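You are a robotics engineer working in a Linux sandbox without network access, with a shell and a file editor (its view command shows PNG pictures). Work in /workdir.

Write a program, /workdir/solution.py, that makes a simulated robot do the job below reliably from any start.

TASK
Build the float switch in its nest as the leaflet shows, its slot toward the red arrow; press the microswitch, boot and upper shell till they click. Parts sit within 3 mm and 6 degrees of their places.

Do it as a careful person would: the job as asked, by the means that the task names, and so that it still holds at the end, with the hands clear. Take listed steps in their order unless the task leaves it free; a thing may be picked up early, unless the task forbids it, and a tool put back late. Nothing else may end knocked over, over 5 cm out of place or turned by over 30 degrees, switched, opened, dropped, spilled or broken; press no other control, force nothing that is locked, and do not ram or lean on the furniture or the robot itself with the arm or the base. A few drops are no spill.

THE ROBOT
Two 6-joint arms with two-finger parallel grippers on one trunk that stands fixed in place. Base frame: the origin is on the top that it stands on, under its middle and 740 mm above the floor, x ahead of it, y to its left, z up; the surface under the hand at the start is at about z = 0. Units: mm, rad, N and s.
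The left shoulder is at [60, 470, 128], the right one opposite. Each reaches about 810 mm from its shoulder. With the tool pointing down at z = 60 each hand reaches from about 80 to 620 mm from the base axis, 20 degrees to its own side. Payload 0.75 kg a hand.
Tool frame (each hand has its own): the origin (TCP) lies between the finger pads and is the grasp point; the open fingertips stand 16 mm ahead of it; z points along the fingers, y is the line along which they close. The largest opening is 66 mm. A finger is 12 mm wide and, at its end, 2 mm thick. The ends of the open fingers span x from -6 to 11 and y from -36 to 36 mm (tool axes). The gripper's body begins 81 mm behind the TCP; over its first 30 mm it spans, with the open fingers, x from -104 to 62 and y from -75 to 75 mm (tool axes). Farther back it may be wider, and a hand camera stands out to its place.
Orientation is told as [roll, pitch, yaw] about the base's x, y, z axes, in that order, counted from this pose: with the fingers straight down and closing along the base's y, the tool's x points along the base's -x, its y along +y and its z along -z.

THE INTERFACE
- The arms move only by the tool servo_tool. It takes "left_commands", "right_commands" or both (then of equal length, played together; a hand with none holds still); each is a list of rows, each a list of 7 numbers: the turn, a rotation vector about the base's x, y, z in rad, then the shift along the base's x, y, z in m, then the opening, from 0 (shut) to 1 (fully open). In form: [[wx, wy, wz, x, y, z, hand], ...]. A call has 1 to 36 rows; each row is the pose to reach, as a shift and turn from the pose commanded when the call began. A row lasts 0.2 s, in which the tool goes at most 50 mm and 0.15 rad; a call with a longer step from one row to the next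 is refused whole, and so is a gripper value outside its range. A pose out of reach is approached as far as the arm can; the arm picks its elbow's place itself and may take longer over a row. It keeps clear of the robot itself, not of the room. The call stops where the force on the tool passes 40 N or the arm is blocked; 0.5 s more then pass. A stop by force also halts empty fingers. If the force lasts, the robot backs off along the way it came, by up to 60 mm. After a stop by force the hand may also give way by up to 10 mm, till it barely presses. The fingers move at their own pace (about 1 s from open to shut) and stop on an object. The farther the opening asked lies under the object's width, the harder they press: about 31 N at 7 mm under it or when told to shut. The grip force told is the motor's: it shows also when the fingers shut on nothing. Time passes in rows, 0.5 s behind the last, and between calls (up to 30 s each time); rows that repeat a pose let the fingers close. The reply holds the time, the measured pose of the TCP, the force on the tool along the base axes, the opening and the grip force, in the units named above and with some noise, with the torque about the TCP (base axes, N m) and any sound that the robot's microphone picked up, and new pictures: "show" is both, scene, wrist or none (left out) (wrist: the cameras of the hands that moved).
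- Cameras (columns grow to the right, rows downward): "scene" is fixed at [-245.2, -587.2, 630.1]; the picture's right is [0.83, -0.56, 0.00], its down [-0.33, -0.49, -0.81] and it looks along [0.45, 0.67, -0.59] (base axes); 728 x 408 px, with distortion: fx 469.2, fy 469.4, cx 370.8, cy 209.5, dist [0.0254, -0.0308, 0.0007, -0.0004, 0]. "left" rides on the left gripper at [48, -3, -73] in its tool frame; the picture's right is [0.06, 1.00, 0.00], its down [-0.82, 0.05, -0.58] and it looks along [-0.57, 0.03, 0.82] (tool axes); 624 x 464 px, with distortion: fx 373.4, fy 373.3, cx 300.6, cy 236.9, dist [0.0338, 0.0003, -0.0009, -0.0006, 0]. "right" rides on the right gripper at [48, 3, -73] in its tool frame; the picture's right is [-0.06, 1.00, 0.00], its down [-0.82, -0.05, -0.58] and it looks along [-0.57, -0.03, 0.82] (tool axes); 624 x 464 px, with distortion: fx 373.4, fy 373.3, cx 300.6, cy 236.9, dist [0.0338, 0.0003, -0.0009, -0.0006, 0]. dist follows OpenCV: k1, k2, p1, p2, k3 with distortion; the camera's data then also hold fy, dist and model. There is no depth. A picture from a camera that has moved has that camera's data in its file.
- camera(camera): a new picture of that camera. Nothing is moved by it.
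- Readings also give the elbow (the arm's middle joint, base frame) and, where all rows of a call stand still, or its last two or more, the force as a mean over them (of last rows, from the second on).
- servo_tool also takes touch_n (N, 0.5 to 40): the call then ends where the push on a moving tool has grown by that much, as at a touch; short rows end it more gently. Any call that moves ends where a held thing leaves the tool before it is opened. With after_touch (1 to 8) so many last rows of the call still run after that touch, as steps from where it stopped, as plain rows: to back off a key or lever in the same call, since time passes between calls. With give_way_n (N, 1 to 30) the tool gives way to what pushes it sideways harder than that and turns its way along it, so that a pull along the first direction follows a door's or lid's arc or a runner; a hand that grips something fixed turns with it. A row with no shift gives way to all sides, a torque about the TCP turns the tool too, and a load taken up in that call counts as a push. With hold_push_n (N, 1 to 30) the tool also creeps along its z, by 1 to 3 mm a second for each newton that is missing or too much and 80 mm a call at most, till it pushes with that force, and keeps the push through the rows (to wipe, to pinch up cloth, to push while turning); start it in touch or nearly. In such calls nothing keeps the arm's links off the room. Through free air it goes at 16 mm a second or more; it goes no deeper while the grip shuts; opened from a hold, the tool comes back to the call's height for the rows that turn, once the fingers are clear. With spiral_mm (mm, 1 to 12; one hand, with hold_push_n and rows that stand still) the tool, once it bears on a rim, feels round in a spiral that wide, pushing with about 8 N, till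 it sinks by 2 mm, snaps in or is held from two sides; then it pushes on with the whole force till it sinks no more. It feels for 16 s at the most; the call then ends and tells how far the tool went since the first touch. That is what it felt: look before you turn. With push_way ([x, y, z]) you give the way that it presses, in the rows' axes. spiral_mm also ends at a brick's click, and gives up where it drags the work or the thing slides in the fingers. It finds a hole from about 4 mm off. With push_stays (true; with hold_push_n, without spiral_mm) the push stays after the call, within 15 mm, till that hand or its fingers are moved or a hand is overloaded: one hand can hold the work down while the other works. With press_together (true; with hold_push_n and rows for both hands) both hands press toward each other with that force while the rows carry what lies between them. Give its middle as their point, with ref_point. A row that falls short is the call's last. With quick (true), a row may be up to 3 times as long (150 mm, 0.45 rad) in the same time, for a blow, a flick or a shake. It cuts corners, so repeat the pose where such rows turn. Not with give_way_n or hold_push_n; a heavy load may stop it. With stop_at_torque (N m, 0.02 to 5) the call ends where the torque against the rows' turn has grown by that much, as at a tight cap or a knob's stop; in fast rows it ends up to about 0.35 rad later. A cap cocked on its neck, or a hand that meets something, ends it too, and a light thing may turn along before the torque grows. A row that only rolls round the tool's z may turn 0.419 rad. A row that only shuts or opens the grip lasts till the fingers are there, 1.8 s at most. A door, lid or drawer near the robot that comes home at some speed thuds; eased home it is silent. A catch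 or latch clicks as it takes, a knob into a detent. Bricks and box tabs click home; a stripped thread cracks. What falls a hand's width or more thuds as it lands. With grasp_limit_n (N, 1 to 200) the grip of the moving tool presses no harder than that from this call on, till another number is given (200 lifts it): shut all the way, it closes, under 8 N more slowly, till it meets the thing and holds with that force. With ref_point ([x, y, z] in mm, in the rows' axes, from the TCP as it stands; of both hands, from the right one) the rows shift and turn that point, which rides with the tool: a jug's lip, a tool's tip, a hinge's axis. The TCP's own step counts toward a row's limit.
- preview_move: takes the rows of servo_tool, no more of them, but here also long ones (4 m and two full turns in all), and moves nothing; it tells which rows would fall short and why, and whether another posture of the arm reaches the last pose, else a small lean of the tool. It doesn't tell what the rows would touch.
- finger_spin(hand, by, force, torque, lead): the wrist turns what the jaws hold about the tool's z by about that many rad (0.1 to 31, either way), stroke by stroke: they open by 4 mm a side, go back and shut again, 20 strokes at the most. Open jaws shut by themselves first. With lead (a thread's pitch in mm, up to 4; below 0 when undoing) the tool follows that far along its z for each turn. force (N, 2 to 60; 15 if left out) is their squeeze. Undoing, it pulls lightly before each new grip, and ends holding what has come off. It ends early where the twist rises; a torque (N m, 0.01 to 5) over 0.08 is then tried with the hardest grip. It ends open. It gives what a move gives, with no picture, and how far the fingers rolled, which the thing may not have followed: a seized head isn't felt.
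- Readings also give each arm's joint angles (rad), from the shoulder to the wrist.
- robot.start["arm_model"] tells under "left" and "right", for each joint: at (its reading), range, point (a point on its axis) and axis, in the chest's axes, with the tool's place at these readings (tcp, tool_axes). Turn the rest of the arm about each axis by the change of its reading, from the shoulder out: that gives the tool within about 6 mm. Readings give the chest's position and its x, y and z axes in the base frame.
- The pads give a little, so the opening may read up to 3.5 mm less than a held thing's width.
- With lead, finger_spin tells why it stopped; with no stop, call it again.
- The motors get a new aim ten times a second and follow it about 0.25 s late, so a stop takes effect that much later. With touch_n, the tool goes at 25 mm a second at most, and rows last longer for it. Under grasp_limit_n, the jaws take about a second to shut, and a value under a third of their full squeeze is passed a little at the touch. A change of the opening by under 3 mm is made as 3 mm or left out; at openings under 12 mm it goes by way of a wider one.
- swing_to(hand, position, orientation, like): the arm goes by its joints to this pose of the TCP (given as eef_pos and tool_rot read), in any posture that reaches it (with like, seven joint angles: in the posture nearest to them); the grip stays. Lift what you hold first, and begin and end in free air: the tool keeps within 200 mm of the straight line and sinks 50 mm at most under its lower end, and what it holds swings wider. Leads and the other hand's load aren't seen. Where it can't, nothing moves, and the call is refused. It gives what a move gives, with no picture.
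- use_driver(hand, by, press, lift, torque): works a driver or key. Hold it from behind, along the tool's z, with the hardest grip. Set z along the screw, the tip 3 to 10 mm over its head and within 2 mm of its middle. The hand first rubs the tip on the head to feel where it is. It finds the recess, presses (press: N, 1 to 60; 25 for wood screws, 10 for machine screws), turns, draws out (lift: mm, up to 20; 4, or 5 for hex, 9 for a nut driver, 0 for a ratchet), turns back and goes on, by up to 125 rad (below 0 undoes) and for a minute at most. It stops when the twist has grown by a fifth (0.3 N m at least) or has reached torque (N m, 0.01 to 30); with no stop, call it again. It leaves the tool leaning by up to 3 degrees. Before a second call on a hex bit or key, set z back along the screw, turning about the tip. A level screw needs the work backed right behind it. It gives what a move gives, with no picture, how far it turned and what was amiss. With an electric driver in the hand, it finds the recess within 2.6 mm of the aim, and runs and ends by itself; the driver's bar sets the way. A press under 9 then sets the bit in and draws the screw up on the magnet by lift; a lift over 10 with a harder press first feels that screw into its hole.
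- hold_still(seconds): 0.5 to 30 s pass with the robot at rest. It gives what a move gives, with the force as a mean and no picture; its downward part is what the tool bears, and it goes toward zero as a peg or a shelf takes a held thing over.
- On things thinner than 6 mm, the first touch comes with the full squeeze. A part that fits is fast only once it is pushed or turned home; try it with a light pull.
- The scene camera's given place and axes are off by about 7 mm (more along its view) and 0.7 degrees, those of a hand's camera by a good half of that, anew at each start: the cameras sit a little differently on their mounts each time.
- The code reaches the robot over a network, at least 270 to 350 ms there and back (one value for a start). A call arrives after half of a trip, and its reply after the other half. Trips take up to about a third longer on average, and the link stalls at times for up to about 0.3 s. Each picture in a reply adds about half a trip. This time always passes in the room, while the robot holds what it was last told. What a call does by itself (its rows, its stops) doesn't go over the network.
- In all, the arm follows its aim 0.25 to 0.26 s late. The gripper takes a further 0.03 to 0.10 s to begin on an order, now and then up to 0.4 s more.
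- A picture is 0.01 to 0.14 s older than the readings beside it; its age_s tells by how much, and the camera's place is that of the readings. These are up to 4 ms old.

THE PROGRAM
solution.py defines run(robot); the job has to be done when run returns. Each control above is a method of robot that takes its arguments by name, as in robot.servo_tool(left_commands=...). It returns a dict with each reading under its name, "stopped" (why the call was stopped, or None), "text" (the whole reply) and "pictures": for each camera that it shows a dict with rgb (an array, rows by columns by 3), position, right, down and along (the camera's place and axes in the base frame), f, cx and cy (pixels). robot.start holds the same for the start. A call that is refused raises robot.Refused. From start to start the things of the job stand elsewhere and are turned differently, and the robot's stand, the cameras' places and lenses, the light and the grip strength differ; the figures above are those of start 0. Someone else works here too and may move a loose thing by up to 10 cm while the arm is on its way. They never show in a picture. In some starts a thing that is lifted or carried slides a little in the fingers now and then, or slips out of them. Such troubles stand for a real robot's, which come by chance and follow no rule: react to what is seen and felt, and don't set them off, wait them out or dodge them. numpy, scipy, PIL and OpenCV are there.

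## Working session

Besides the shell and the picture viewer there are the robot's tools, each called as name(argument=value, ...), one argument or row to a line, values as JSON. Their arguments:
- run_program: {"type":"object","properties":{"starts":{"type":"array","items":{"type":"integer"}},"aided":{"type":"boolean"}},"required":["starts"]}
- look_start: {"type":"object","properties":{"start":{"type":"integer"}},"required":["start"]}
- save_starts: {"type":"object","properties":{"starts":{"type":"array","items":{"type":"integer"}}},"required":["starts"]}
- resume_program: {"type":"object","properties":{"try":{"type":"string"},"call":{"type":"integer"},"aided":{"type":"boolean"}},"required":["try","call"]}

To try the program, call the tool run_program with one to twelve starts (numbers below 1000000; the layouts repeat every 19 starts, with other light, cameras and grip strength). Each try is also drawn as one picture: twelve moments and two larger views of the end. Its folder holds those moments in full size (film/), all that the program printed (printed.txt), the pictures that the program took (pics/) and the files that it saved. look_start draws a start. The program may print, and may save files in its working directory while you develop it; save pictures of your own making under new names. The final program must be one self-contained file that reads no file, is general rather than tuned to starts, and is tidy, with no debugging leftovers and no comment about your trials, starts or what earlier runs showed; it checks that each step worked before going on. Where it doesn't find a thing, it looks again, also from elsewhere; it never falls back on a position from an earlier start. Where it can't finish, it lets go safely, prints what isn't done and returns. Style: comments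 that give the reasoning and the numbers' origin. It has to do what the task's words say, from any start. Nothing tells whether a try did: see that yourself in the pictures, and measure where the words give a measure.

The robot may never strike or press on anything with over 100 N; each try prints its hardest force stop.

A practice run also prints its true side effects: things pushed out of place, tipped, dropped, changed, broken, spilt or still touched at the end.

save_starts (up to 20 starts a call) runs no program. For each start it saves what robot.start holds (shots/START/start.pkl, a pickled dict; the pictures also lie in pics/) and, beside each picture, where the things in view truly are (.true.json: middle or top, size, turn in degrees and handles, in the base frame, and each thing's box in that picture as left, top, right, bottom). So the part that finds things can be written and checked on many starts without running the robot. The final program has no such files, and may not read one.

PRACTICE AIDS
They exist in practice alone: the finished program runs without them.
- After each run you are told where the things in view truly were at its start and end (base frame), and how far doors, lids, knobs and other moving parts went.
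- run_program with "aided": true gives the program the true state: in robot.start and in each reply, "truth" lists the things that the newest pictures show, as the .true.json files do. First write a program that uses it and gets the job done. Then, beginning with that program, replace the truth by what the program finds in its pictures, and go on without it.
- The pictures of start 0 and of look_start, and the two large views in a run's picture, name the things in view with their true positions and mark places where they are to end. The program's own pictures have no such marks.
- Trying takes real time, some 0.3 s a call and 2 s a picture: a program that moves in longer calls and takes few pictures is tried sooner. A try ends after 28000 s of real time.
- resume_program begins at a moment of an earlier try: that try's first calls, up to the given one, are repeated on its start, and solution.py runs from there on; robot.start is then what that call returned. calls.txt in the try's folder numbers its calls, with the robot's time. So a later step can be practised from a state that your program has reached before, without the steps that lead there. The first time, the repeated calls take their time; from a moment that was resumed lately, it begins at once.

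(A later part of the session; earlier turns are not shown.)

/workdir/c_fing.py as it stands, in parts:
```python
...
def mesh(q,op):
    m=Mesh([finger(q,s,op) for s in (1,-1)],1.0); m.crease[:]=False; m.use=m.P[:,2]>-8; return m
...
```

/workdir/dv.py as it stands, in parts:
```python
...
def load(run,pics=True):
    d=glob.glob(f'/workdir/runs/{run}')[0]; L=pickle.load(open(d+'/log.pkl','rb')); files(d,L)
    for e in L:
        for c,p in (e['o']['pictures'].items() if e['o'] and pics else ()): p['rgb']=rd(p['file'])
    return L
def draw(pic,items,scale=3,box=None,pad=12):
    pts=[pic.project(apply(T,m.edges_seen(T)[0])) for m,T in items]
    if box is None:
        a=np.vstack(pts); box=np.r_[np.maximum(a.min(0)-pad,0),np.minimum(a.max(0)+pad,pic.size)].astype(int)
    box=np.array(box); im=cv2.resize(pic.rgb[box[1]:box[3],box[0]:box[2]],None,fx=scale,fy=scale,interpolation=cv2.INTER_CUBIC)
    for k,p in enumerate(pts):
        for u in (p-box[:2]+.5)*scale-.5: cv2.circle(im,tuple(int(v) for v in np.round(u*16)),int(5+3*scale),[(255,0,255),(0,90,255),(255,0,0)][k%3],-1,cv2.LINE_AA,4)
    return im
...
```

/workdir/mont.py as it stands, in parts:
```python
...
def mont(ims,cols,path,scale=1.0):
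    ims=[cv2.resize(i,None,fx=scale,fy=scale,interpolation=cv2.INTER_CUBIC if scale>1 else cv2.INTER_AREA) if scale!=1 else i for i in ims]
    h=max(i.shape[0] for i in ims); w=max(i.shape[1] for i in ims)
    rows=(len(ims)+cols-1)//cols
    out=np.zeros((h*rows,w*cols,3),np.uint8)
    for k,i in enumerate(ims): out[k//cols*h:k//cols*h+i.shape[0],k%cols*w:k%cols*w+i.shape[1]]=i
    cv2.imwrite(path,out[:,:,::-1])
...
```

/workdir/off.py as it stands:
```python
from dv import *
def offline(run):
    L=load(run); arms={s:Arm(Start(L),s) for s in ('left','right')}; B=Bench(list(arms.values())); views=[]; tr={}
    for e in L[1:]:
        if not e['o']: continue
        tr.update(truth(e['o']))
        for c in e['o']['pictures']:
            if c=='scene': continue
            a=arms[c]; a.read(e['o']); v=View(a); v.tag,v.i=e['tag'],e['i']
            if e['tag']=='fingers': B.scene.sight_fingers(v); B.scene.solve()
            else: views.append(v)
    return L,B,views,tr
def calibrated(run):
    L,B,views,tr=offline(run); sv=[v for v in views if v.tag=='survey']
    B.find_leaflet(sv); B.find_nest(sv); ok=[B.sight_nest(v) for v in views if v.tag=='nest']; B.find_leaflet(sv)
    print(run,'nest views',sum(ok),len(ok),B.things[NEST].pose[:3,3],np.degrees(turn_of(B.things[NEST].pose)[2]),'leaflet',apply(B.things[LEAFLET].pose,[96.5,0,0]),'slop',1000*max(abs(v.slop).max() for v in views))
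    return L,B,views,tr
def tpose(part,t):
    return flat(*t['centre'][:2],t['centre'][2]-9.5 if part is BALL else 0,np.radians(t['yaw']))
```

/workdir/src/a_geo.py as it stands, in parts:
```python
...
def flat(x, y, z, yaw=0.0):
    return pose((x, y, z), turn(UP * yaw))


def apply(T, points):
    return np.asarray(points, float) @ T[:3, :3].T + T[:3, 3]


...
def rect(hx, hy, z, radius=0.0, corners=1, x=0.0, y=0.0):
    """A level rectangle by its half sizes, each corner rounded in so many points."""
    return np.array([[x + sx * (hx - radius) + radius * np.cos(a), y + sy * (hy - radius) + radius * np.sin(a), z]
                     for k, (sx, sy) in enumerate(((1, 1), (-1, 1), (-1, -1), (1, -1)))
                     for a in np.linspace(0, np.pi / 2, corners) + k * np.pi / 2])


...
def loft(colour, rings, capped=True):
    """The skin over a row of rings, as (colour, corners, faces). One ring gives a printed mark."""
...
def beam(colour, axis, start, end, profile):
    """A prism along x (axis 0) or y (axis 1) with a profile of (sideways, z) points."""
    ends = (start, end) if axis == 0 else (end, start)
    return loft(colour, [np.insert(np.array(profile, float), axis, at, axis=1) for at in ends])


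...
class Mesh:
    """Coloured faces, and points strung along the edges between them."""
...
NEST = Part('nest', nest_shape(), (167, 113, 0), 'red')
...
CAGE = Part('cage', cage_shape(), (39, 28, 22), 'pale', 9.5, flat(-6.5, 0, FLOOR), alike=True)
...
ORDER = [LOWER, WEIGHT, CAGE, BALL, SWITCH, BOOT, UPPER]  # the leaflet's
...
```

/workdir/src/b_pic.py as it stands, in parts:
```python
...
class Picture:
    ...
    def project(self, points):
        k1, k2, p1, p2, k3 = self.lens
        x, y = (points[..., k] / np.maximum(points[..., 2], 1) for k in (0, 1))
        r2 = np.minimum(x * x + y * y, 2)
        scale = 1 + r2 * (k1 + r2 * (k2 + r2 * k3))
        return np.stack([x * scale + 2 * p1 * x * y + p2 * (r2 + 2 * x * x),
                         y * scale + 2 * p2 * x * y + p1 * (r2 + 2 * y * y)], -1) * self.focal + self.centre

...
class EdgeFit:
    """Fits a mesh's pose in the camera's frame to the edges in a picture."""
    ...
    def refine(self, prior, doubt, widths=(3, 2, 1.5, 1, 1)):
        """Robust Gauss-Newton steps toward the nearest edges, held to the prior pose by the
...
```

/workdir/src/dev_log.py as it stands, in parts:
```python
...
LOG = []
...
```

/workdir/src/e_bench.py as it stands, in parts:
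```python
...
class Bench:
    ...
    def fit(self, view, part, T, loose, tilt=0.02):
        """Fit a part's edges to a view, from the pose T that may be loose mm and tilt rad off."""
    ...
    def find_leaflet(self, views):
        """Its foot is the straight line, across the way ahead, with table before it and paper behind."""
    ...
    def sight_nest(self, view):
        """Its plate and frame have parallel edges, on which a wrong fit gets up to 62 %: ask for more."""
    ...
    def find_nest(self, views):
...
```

View /workdir/tmp/a.png

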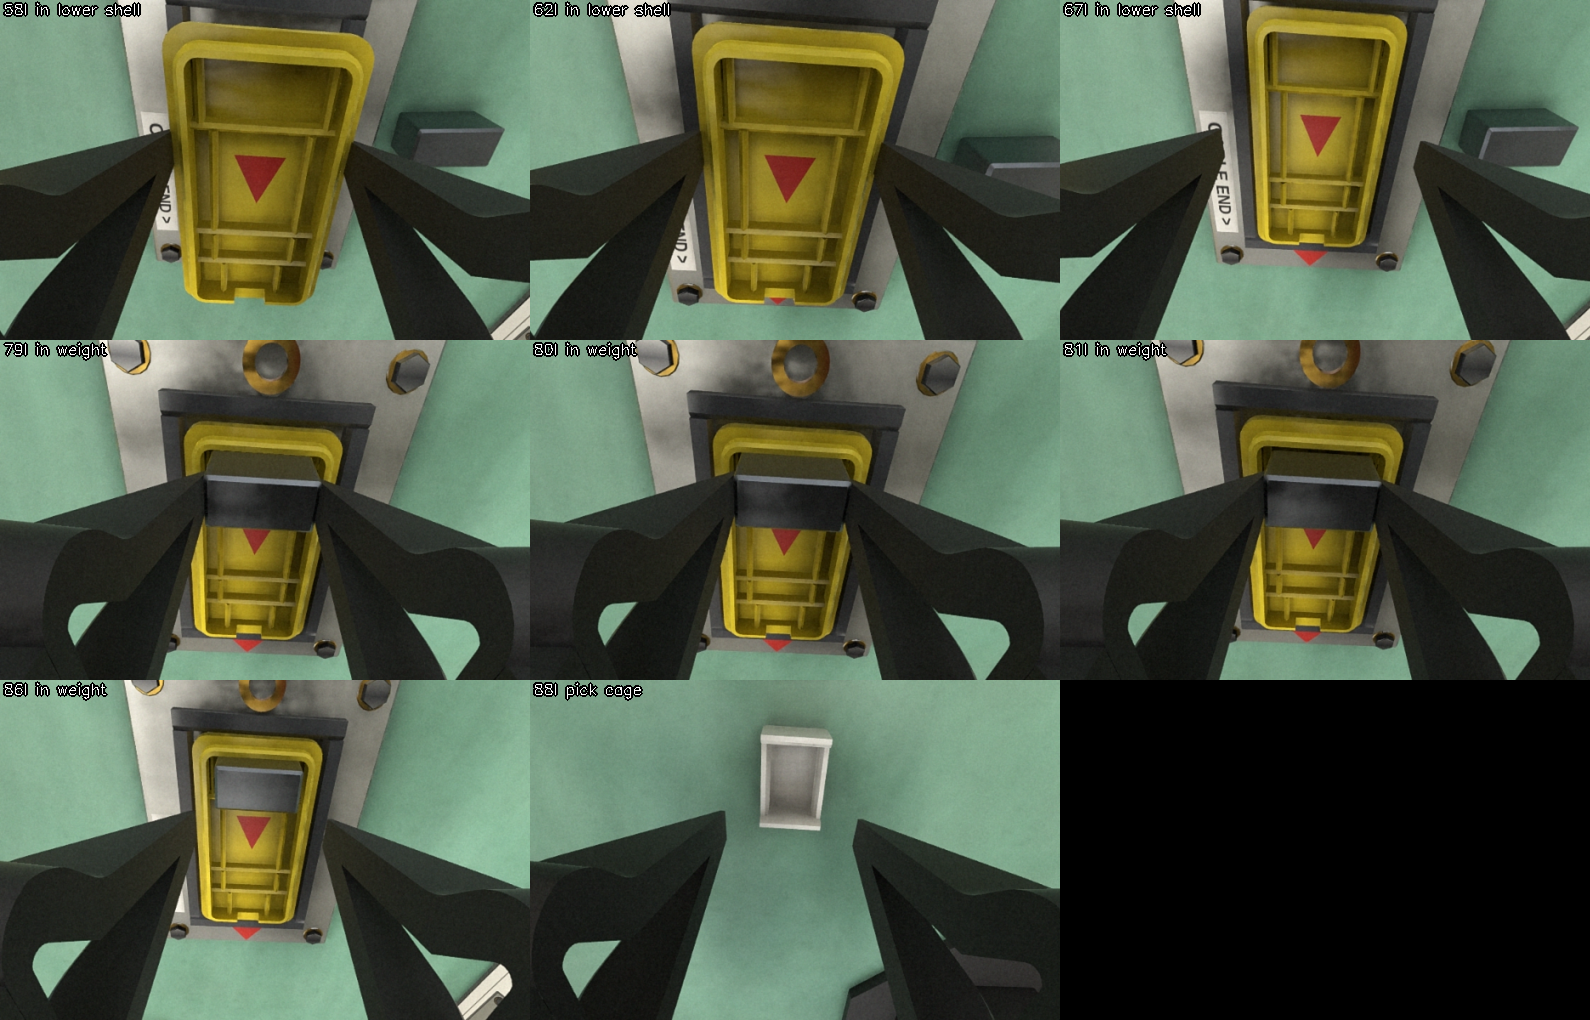

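View /workdir/tmp/b.png

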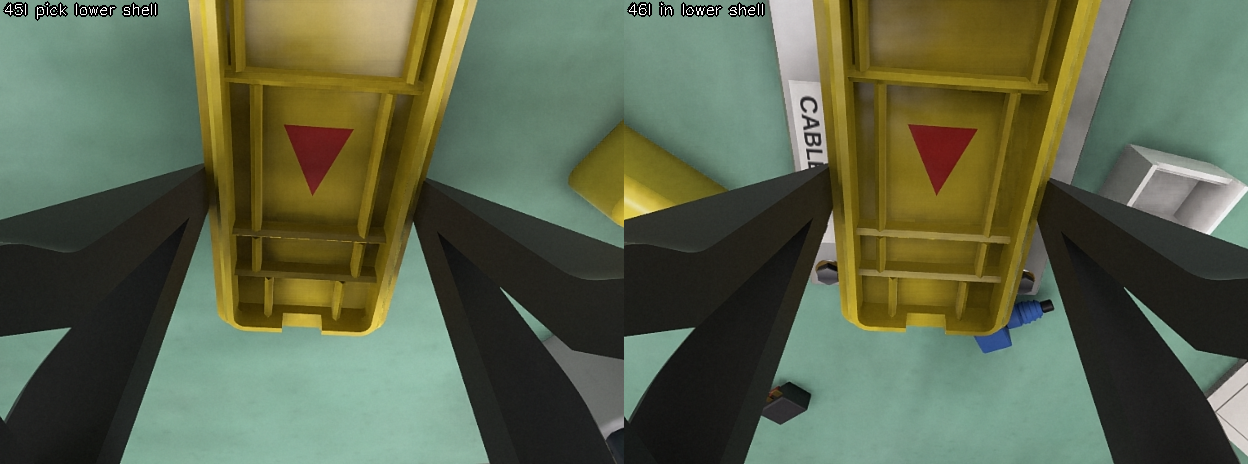

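```bash
cd /workdir && cat >> src/dev_log.py <<'EOF'
_settle = EdgeFit.settle
def settle(self, *a, **k):
    r = _settle(self, *a, **k)
    if LOG: LOG[0].log[-1].setdefault('fits', []).append((getattr(self, 'name', None), self.T, self.score))
    return r
EdgeFit.settle = settle
_init = EdgeFit.__init__
def init(self, picture, mesh, *a, **k):
    _init(self, picture, mesh, *a, **k); self.name = next((p.name for p in ORDER + [NEST] if p.mesh is mesh), None)
EdgeFit.__init__ = init
EOF
cat > t10.py <<'EOF'
from off import *
import dv
L,B,views,tr=offline('009_start9')
sv=[v for v in views if v.tag=='survey' and v.i<38]
B.find_leaflet(sv); B.find_nest(sv); [B.sight_nest(v) for v in views if v.tag=='nest']
ims=[]
for i in (88,107,128):
    v=[v for v in views if v.i==i][0]
    f=B.fit(v,CAGE,flat(219.9,260.7,0,np.radians(88)),8); print(f.score)
    box=np.r_[v.picture.project(f.T[:3,3])-80,v.picture.project(f.T[:3,3])+80].astype(int).clip(0)
    ims+= [draw(v.picture,[],4,box) , draw(v.picture,[(CAGE.mesh,f.T)],4,box)]
mont(ims[:4],2,'tmp/a.png')
EOF
sed -i 's/pts=\[pic.project(apply(T,m.edges_seen(T)\[0\])) for m,T in items\]/pts=[pic.project(apply(T,m.edges_seen(T)[0])) for m,T in items]/' dv.py; python t10.py
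```

```text
0.5842339487734731
0.6534038680307042
0.6418630954080394
```

View /workdir/tmp/a.png

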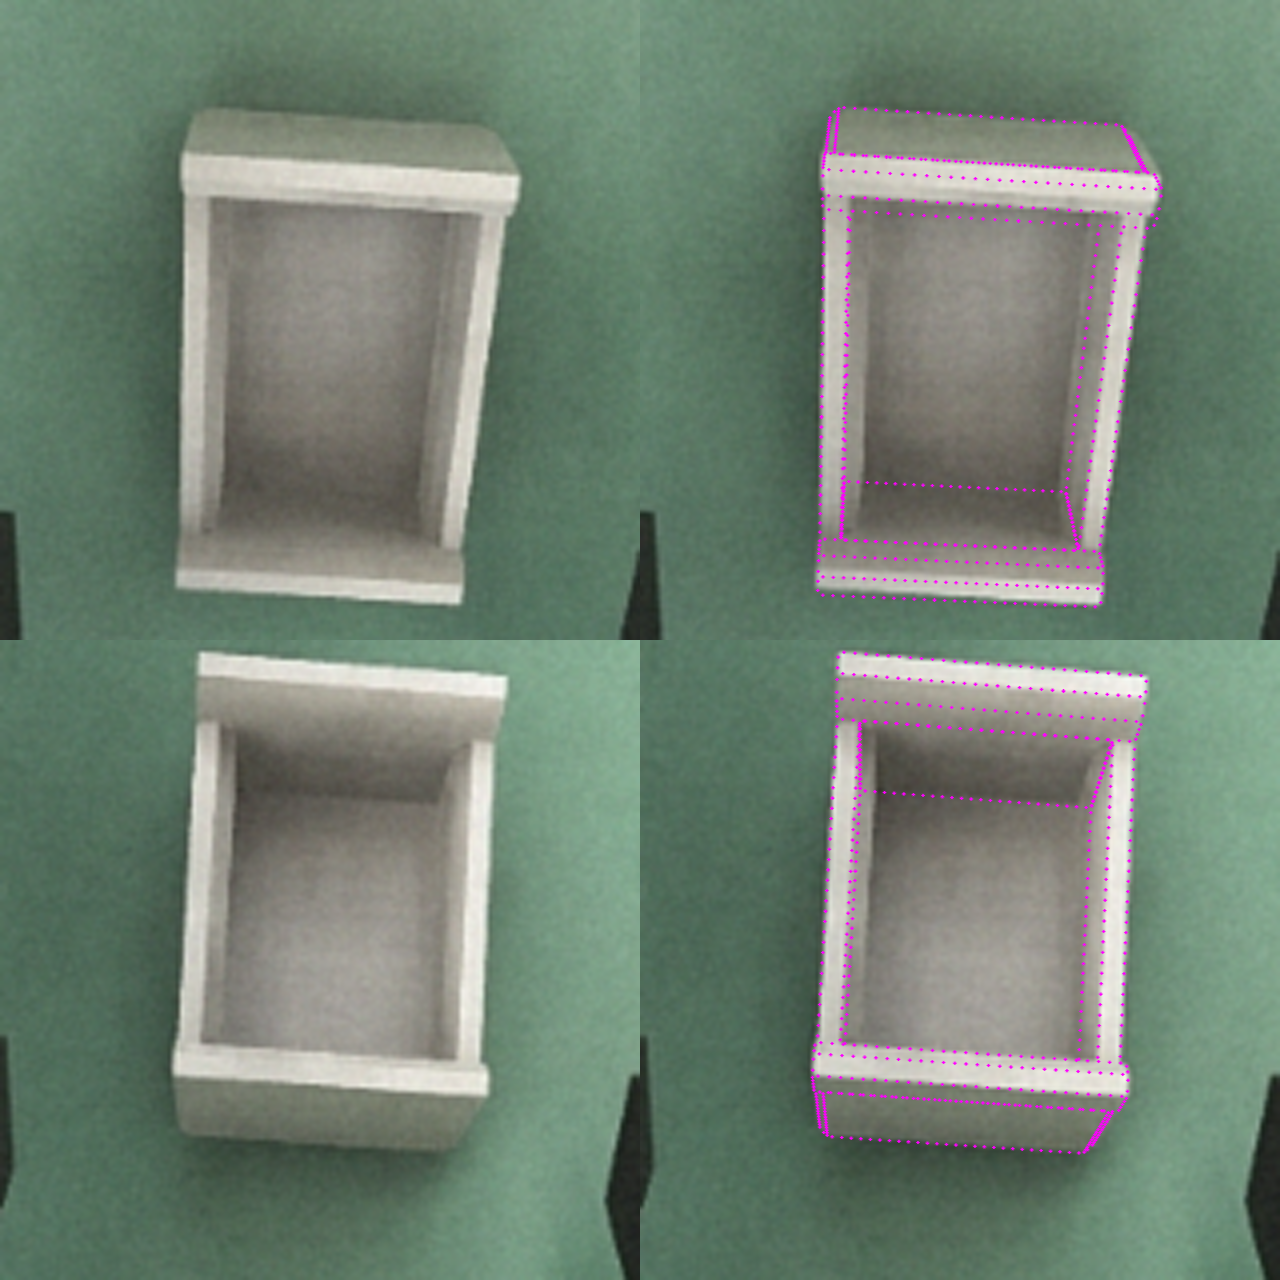

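```bash
cd /workdir && cat > fitgeo.py <<'EOF'
from dv import *
def optimise(shape, P, cases, steps=(0.6,0.3,0.15), fixed=()):
    """cases: list of [picture, T in camera]"""
    def ev(P, keep=False):
        m=Mesh(shape(**P),0.7); s=[]
        for c in cases:
            f=EdgeFit(c[0],m,c[1],*c[2:]); f.refine(c[1],np.diag([.01]*3+[.5,.5,1])**2,(2,1.5,1,1)); s.append(f.score)
            if keep: c[1]=f.T
        return np.mean(s)
    best=ev(P,True); best=ev(P,True); print(round(best,3))
    for st in steps:
        for rep in range(2):
            for k in P:
                if k in fixed: continue
                for d in (st,-st):
                    while True:
                        Q=dict(P); Q[k]=round(P[k]+d,3)
                        try: s=ev(Q)
                        except Exception: break
                        if s>best+5e-4: best,P=s,Q
                        else: break
            best=ev(P,True)
        print(round(best,3),P,flush=True)
    return P
def show(mesh,cases,path,half=85,scale=3,cols=4):
    ims=[]
    for c in cases:
        u=c[0].project(apply(c[1],mesh.corners)); m=(u.min(0)+u.max(0))/2; box=np.r_[m-half,m+half].astype(int).clip(0)
        ims.append(cv2.resize(draw(c[0],[(mesh,c[1])],scale,box),(2*half*scale,)*2))
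    mont(ims,cols,path)
EOF
cat > t11.py <<'EOF'
from off import *
from fitgeo import optimise, show
cases=[]
L,B,views,tr=offline('009_start9')
sv=[v for v in views if v.tag=='survey' and v.i<38]
B.find_leaflet(sv); B.find_nest(sv); [B.sight_nest(v) for v in views if v.tag=='nest']
for v in views:
    if v.i in (88,107,128): cases.append([v.picture,B.fit(v,CAGE,flat(219.9,260.7,0,np.radians(88)),8).T])
for run in ('008_start11','008_start13','008_start16','008_start4'):
    L,B,views,tr=calibrated(run)
    for v in views:
        if v.tag=='part cage':
            f=B.fit(v,CAGE,tpose(CAGE,tr[CAGE]),8); print(f.score); cases.append([v.picture,f.T])
pickle.dump(cases,open('tmp/cagecases.pkl','wb'))
def cage(hx=19.5,hy=14,H=22,h=17,e=2.5,w1=2.1,w2=3.8,c=2,fl=3.5,b=.8):
    side=[(hy-w2,fl),(hy,fl),(hy,h),(hy-w1,h),(hy-w2,h-c)]
    end=[(b-hy,0),(hy-b,0),(hy,b),(hy,H),(-hy,H),(-hy,b)]
    return [beam('pale',0,*sorted((s*hx,s*(hx-e))),end) for s in (1,-1)]+[beam('pale',0,e-hx,hx-e,[(s*y,z) for y,z in [(hy-w2,0.01),(hy-b,0),(hy,b),(hy,h),(hy-w1,h),(hy-w2,h-c)]][::s]) for s in (1,-1)]+[loft('pale',[rect(hx-e,hy-w2,fl)])]
P=optimise(cage,dict(hx=19.5,hy=14,H=22,h=17,e=2.5,w1=2.1,w2=3.8,c=2,fl=3.5,b=.8),cases,fixed=('hy',))
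show(Mesh(cage(**P),1),cases,'tmp/a.png',half=75)
EOF
python t11.py
```

```text
008_start11 nest views 7 7 [ 238.1 -134.3    8. ] -90.86244315253839 leaflet [534.6 -99.2   0. ] slop 0.833284467839714
0.6825437112486896
0.6141666845855438
008_start13 nest views 14 14 [291.3 -81.7   8. ] -89.98516756965712 leaflet [519.4 -89.2   0. ] slop 0.6164659206177219
0.7224474001307538
0.6921052341682657
008_start16 nest views 14 14 [291.1  20.6   8. ] -90.41592908072845 leaflet [461.5 157.6   0. ] slop 0.744593013554045
0.6177449486107565
0.6130080373977519
008_start4 nest views 12 12 [235.3  73.7   8. ] -89.78476097488623 leaflet [461.4 155.2   0. ] slop 0.8930662603297423
0.6537591380349802
0.6046646667636764
0.656
0.697 {'hx': 19.5, 'hy': 14, 'H': 22.6, 'h': 17, 'e': 2.5, 'w1': 2.1, 'w2': 3.2, 'c': 2, 'fl': 1.7, 'b': 0.8}
0.692 {'hx': 19.5, 'hy': 14, 'H': 22.6, 'h': 17, 'e': 2.5, 'w1': 2.1, 'w2': 3.2, 'c': 1.7, 'fl': 1.7, 'b': 0.8}
0.708 {'hx': 19.35, 'hy': 14, 'H': 23.05, 'h': 17, 'e': 2.35, 'w1': 2.1, 'w2': 3.2, 'c': 1.7, 'fl': 1.7, 'b': 0.8}
```

View /workdir/tmp/a.png

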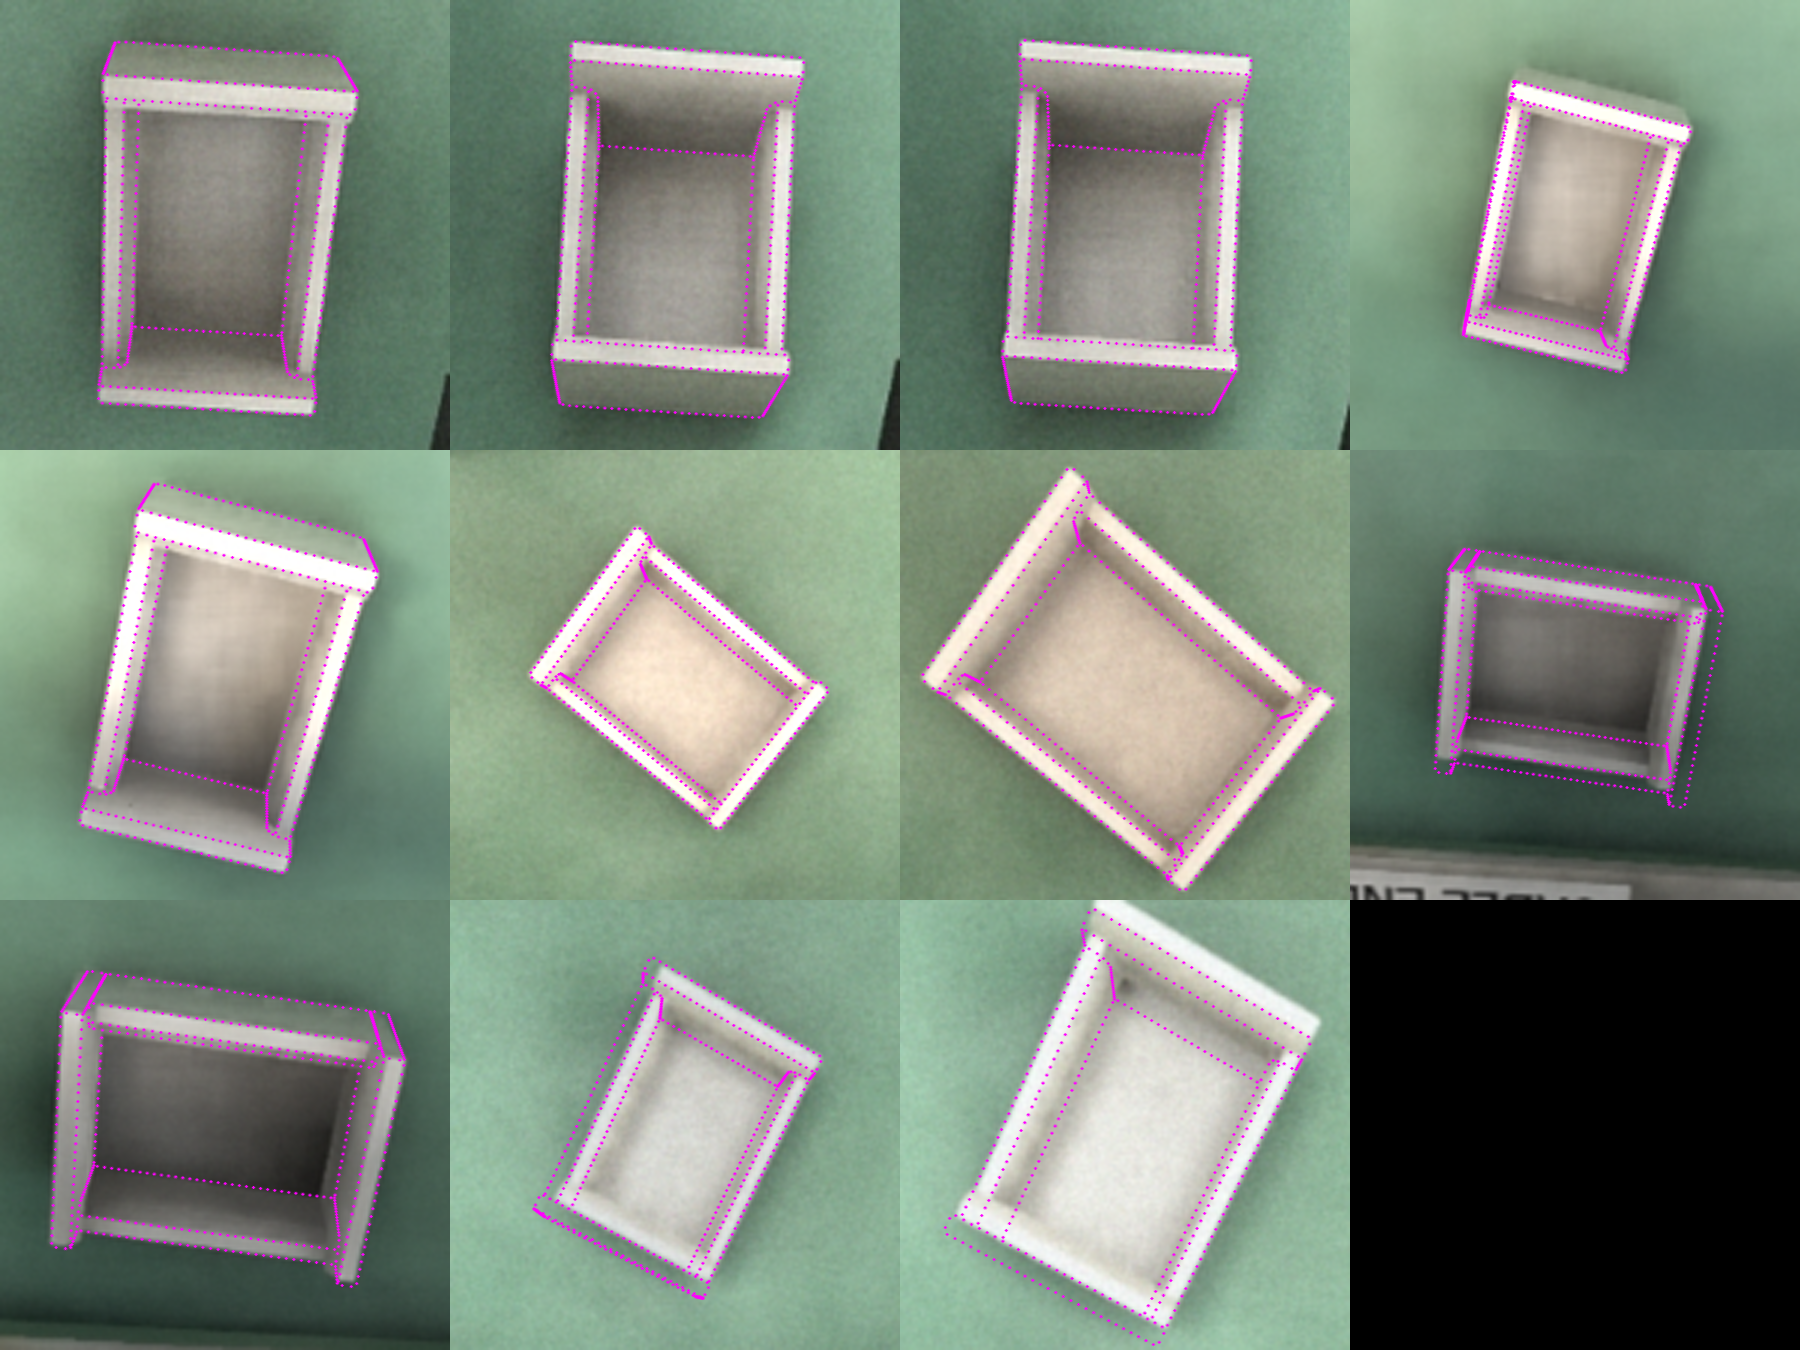

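```bash
cd /workdir && cat > t11.py <<'EOF'
from off import *
from fitgeo import optimise, show
cases=pickle.load(open('tmp/cagecases.pkl','rb')); cases=[cases[k] for k in (0,1,2,4,5,6,8)]
def cage(hx=19.5,hy=14,H=22,h=17,e=2.5,w=2.1,fl=3.5,b=.8):
    end=[(b-hy,0),(hy-b,0),(hy,b),(hy,H),(-hy,H),(-hy,b)]
    return [beam('pale',0,*sorted((s*hx,s*(hx-e))),end) for s in (1,-1)]+[beam('pale',0,e-hx,hx-e,[(s*y,z) for y,z in [(hy-w,0.01),(hy-b,0),(hy,b),(hy,h),(hy-w,h)]][::s]) for s in (1,-1)]+[loft('pale',[rect(hx-e,hy-w,fl)])]
P=optimise(cage,dict(hx=19.5,hy=14,H=22,h=17,e=2.4,w=2.4,fl=2.4,b=.8),cases,fixed=('hy','H'),steps=(.9,.4,.2,.1))
show(Mesh(cage(**P),1.5),cases,'tmp/a.png',half=75)
EOF
python t11.py; grep -o '"name": "ball cage"[^}]*' shots/0/pics/*scene.true.json
```

```text
0.7
0.746 {'hx': 19.5, 'hy': 14, 'H': 22, 'h': 17.9, 'e': 2.4, 'w': 2.4, 'fl': 0.6, 'b': 2.6}
0.759 {'hx': 19.5, 'hy': 14, 'H': 22, 'h': 18.3, 'e': 2.4, 'w': 2.4, 'fl': 1.0, 'b': 2.6}
0.768 {'hx': 19.5, 'hy': 14, 'H': 22, 'h': 17.7, 'e': 2.4, 'w': 2.2, 'fl': 0.8, 'b': 2.6}
0.773 {'hx': 19.4, 'hy': 14, 'H': 22, 'h': 17.6, 'e': 2.1, 'w': 2.2, 'fl': 0.7, 'b': 2.6}
"name": "ball cage", "centre": [314.0, 195.0, 11.0], "size": [39.0, 28.0, 22.0], "yaw": 143.0, "tilt": 0, "foot_top_z": [0.0, 22.0], "box": [379, 171, 396, 185]
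```

View /workdir/tmp/a.png

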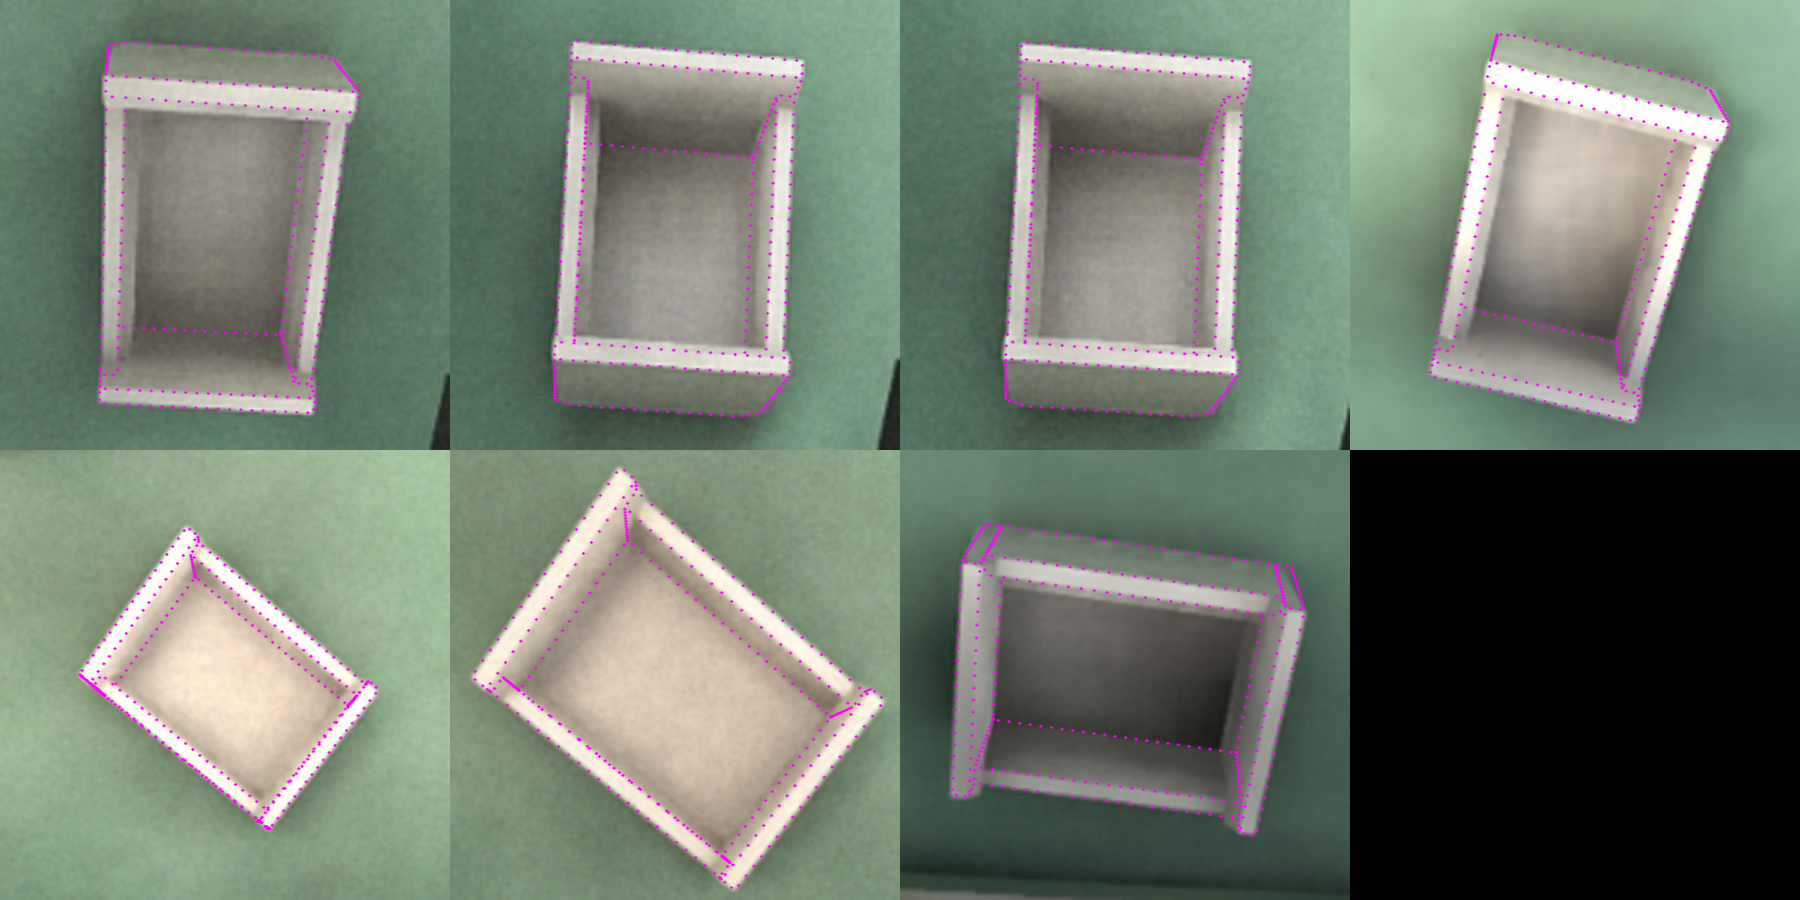

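```bash
cd /workdir && cat > t11.py <<'EOF'
from off import *
from fitgeo import optimise, show
cases=pickle.load(open('tmp/cagecases.pkl','rb')); cases=[cases[k] for k in (0,1,2,4,5,6,8)]
def cage(hx=19.5,hy=14,H=22,h=17,e=2.5,e2=3.5,ce=3,w=2.1,w2=3.8,c=3):
    end=[(hx-e2,0),(hx,0),(hx,H),(hx-e,H),(hx-e2,H-ce)]; side=[(hy-w2,0),(hy,0),(hy,h),(hy-w,h),(hy-w2,h-c)]
    return [beam('pale',1,-hy,hy,[(s*x,z) for x,z in end][::s]) for s in (1,-1)]+[beam('pale',0,1.5-hx,hx-1.5,[(s*y,z) for y,z in side][::s]) for s in (1,-1)]+[loft('pale',[rect(hx-1.5,hy-1.5,3)])]
P=optimise(cage,dict(hx=19.5,hy=14,H=22,h=17,e=2.3,e2=3.5,ce=3,w=2.1,w2=3.8,c=3.5),cases,fixed=('hy','H','hx'),steps=(.9,.4,.2,.1))
show(Mesh(cage(**P),1.5),cases,'tmp/a.png',half=75)
EOF
python t11.py
```

```text
0.866
0.877 {'hx': 19.5, 'hy': 14, 'H': 22, 'h': 17.0, 'e': 2.3, 'e2': 2.6, 'ce': 3, 'w': 2.1, 'w2': 3.8, 'c': 3.5}
0.879 {'hx': 19.5, 'hy': 14, 'H': 22, 'h': 16.6, 'e': 2.3, 'e2': 2.6, 'ce': 3, 'w': 2.1, 'w2': 3.8, 'c': 3.1}
0.883 {'hx': 19.5, 'hy': 14, 'H': 22, 'h': 16.6, 'e': 2.3, 'e2': 2.8, 'ce': 3, 'w': 2.1, 'w2': 3.8, 'c': 2.9}
0.883 {'hx': 19.5, 'hy': 14, 'H': 22, 'h': 16.6, 'e': 2.3, 'e2': 2.8, 'ce': 3, 'w': 2.1, 'w2': 3.8, 'c': 2.9}
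```

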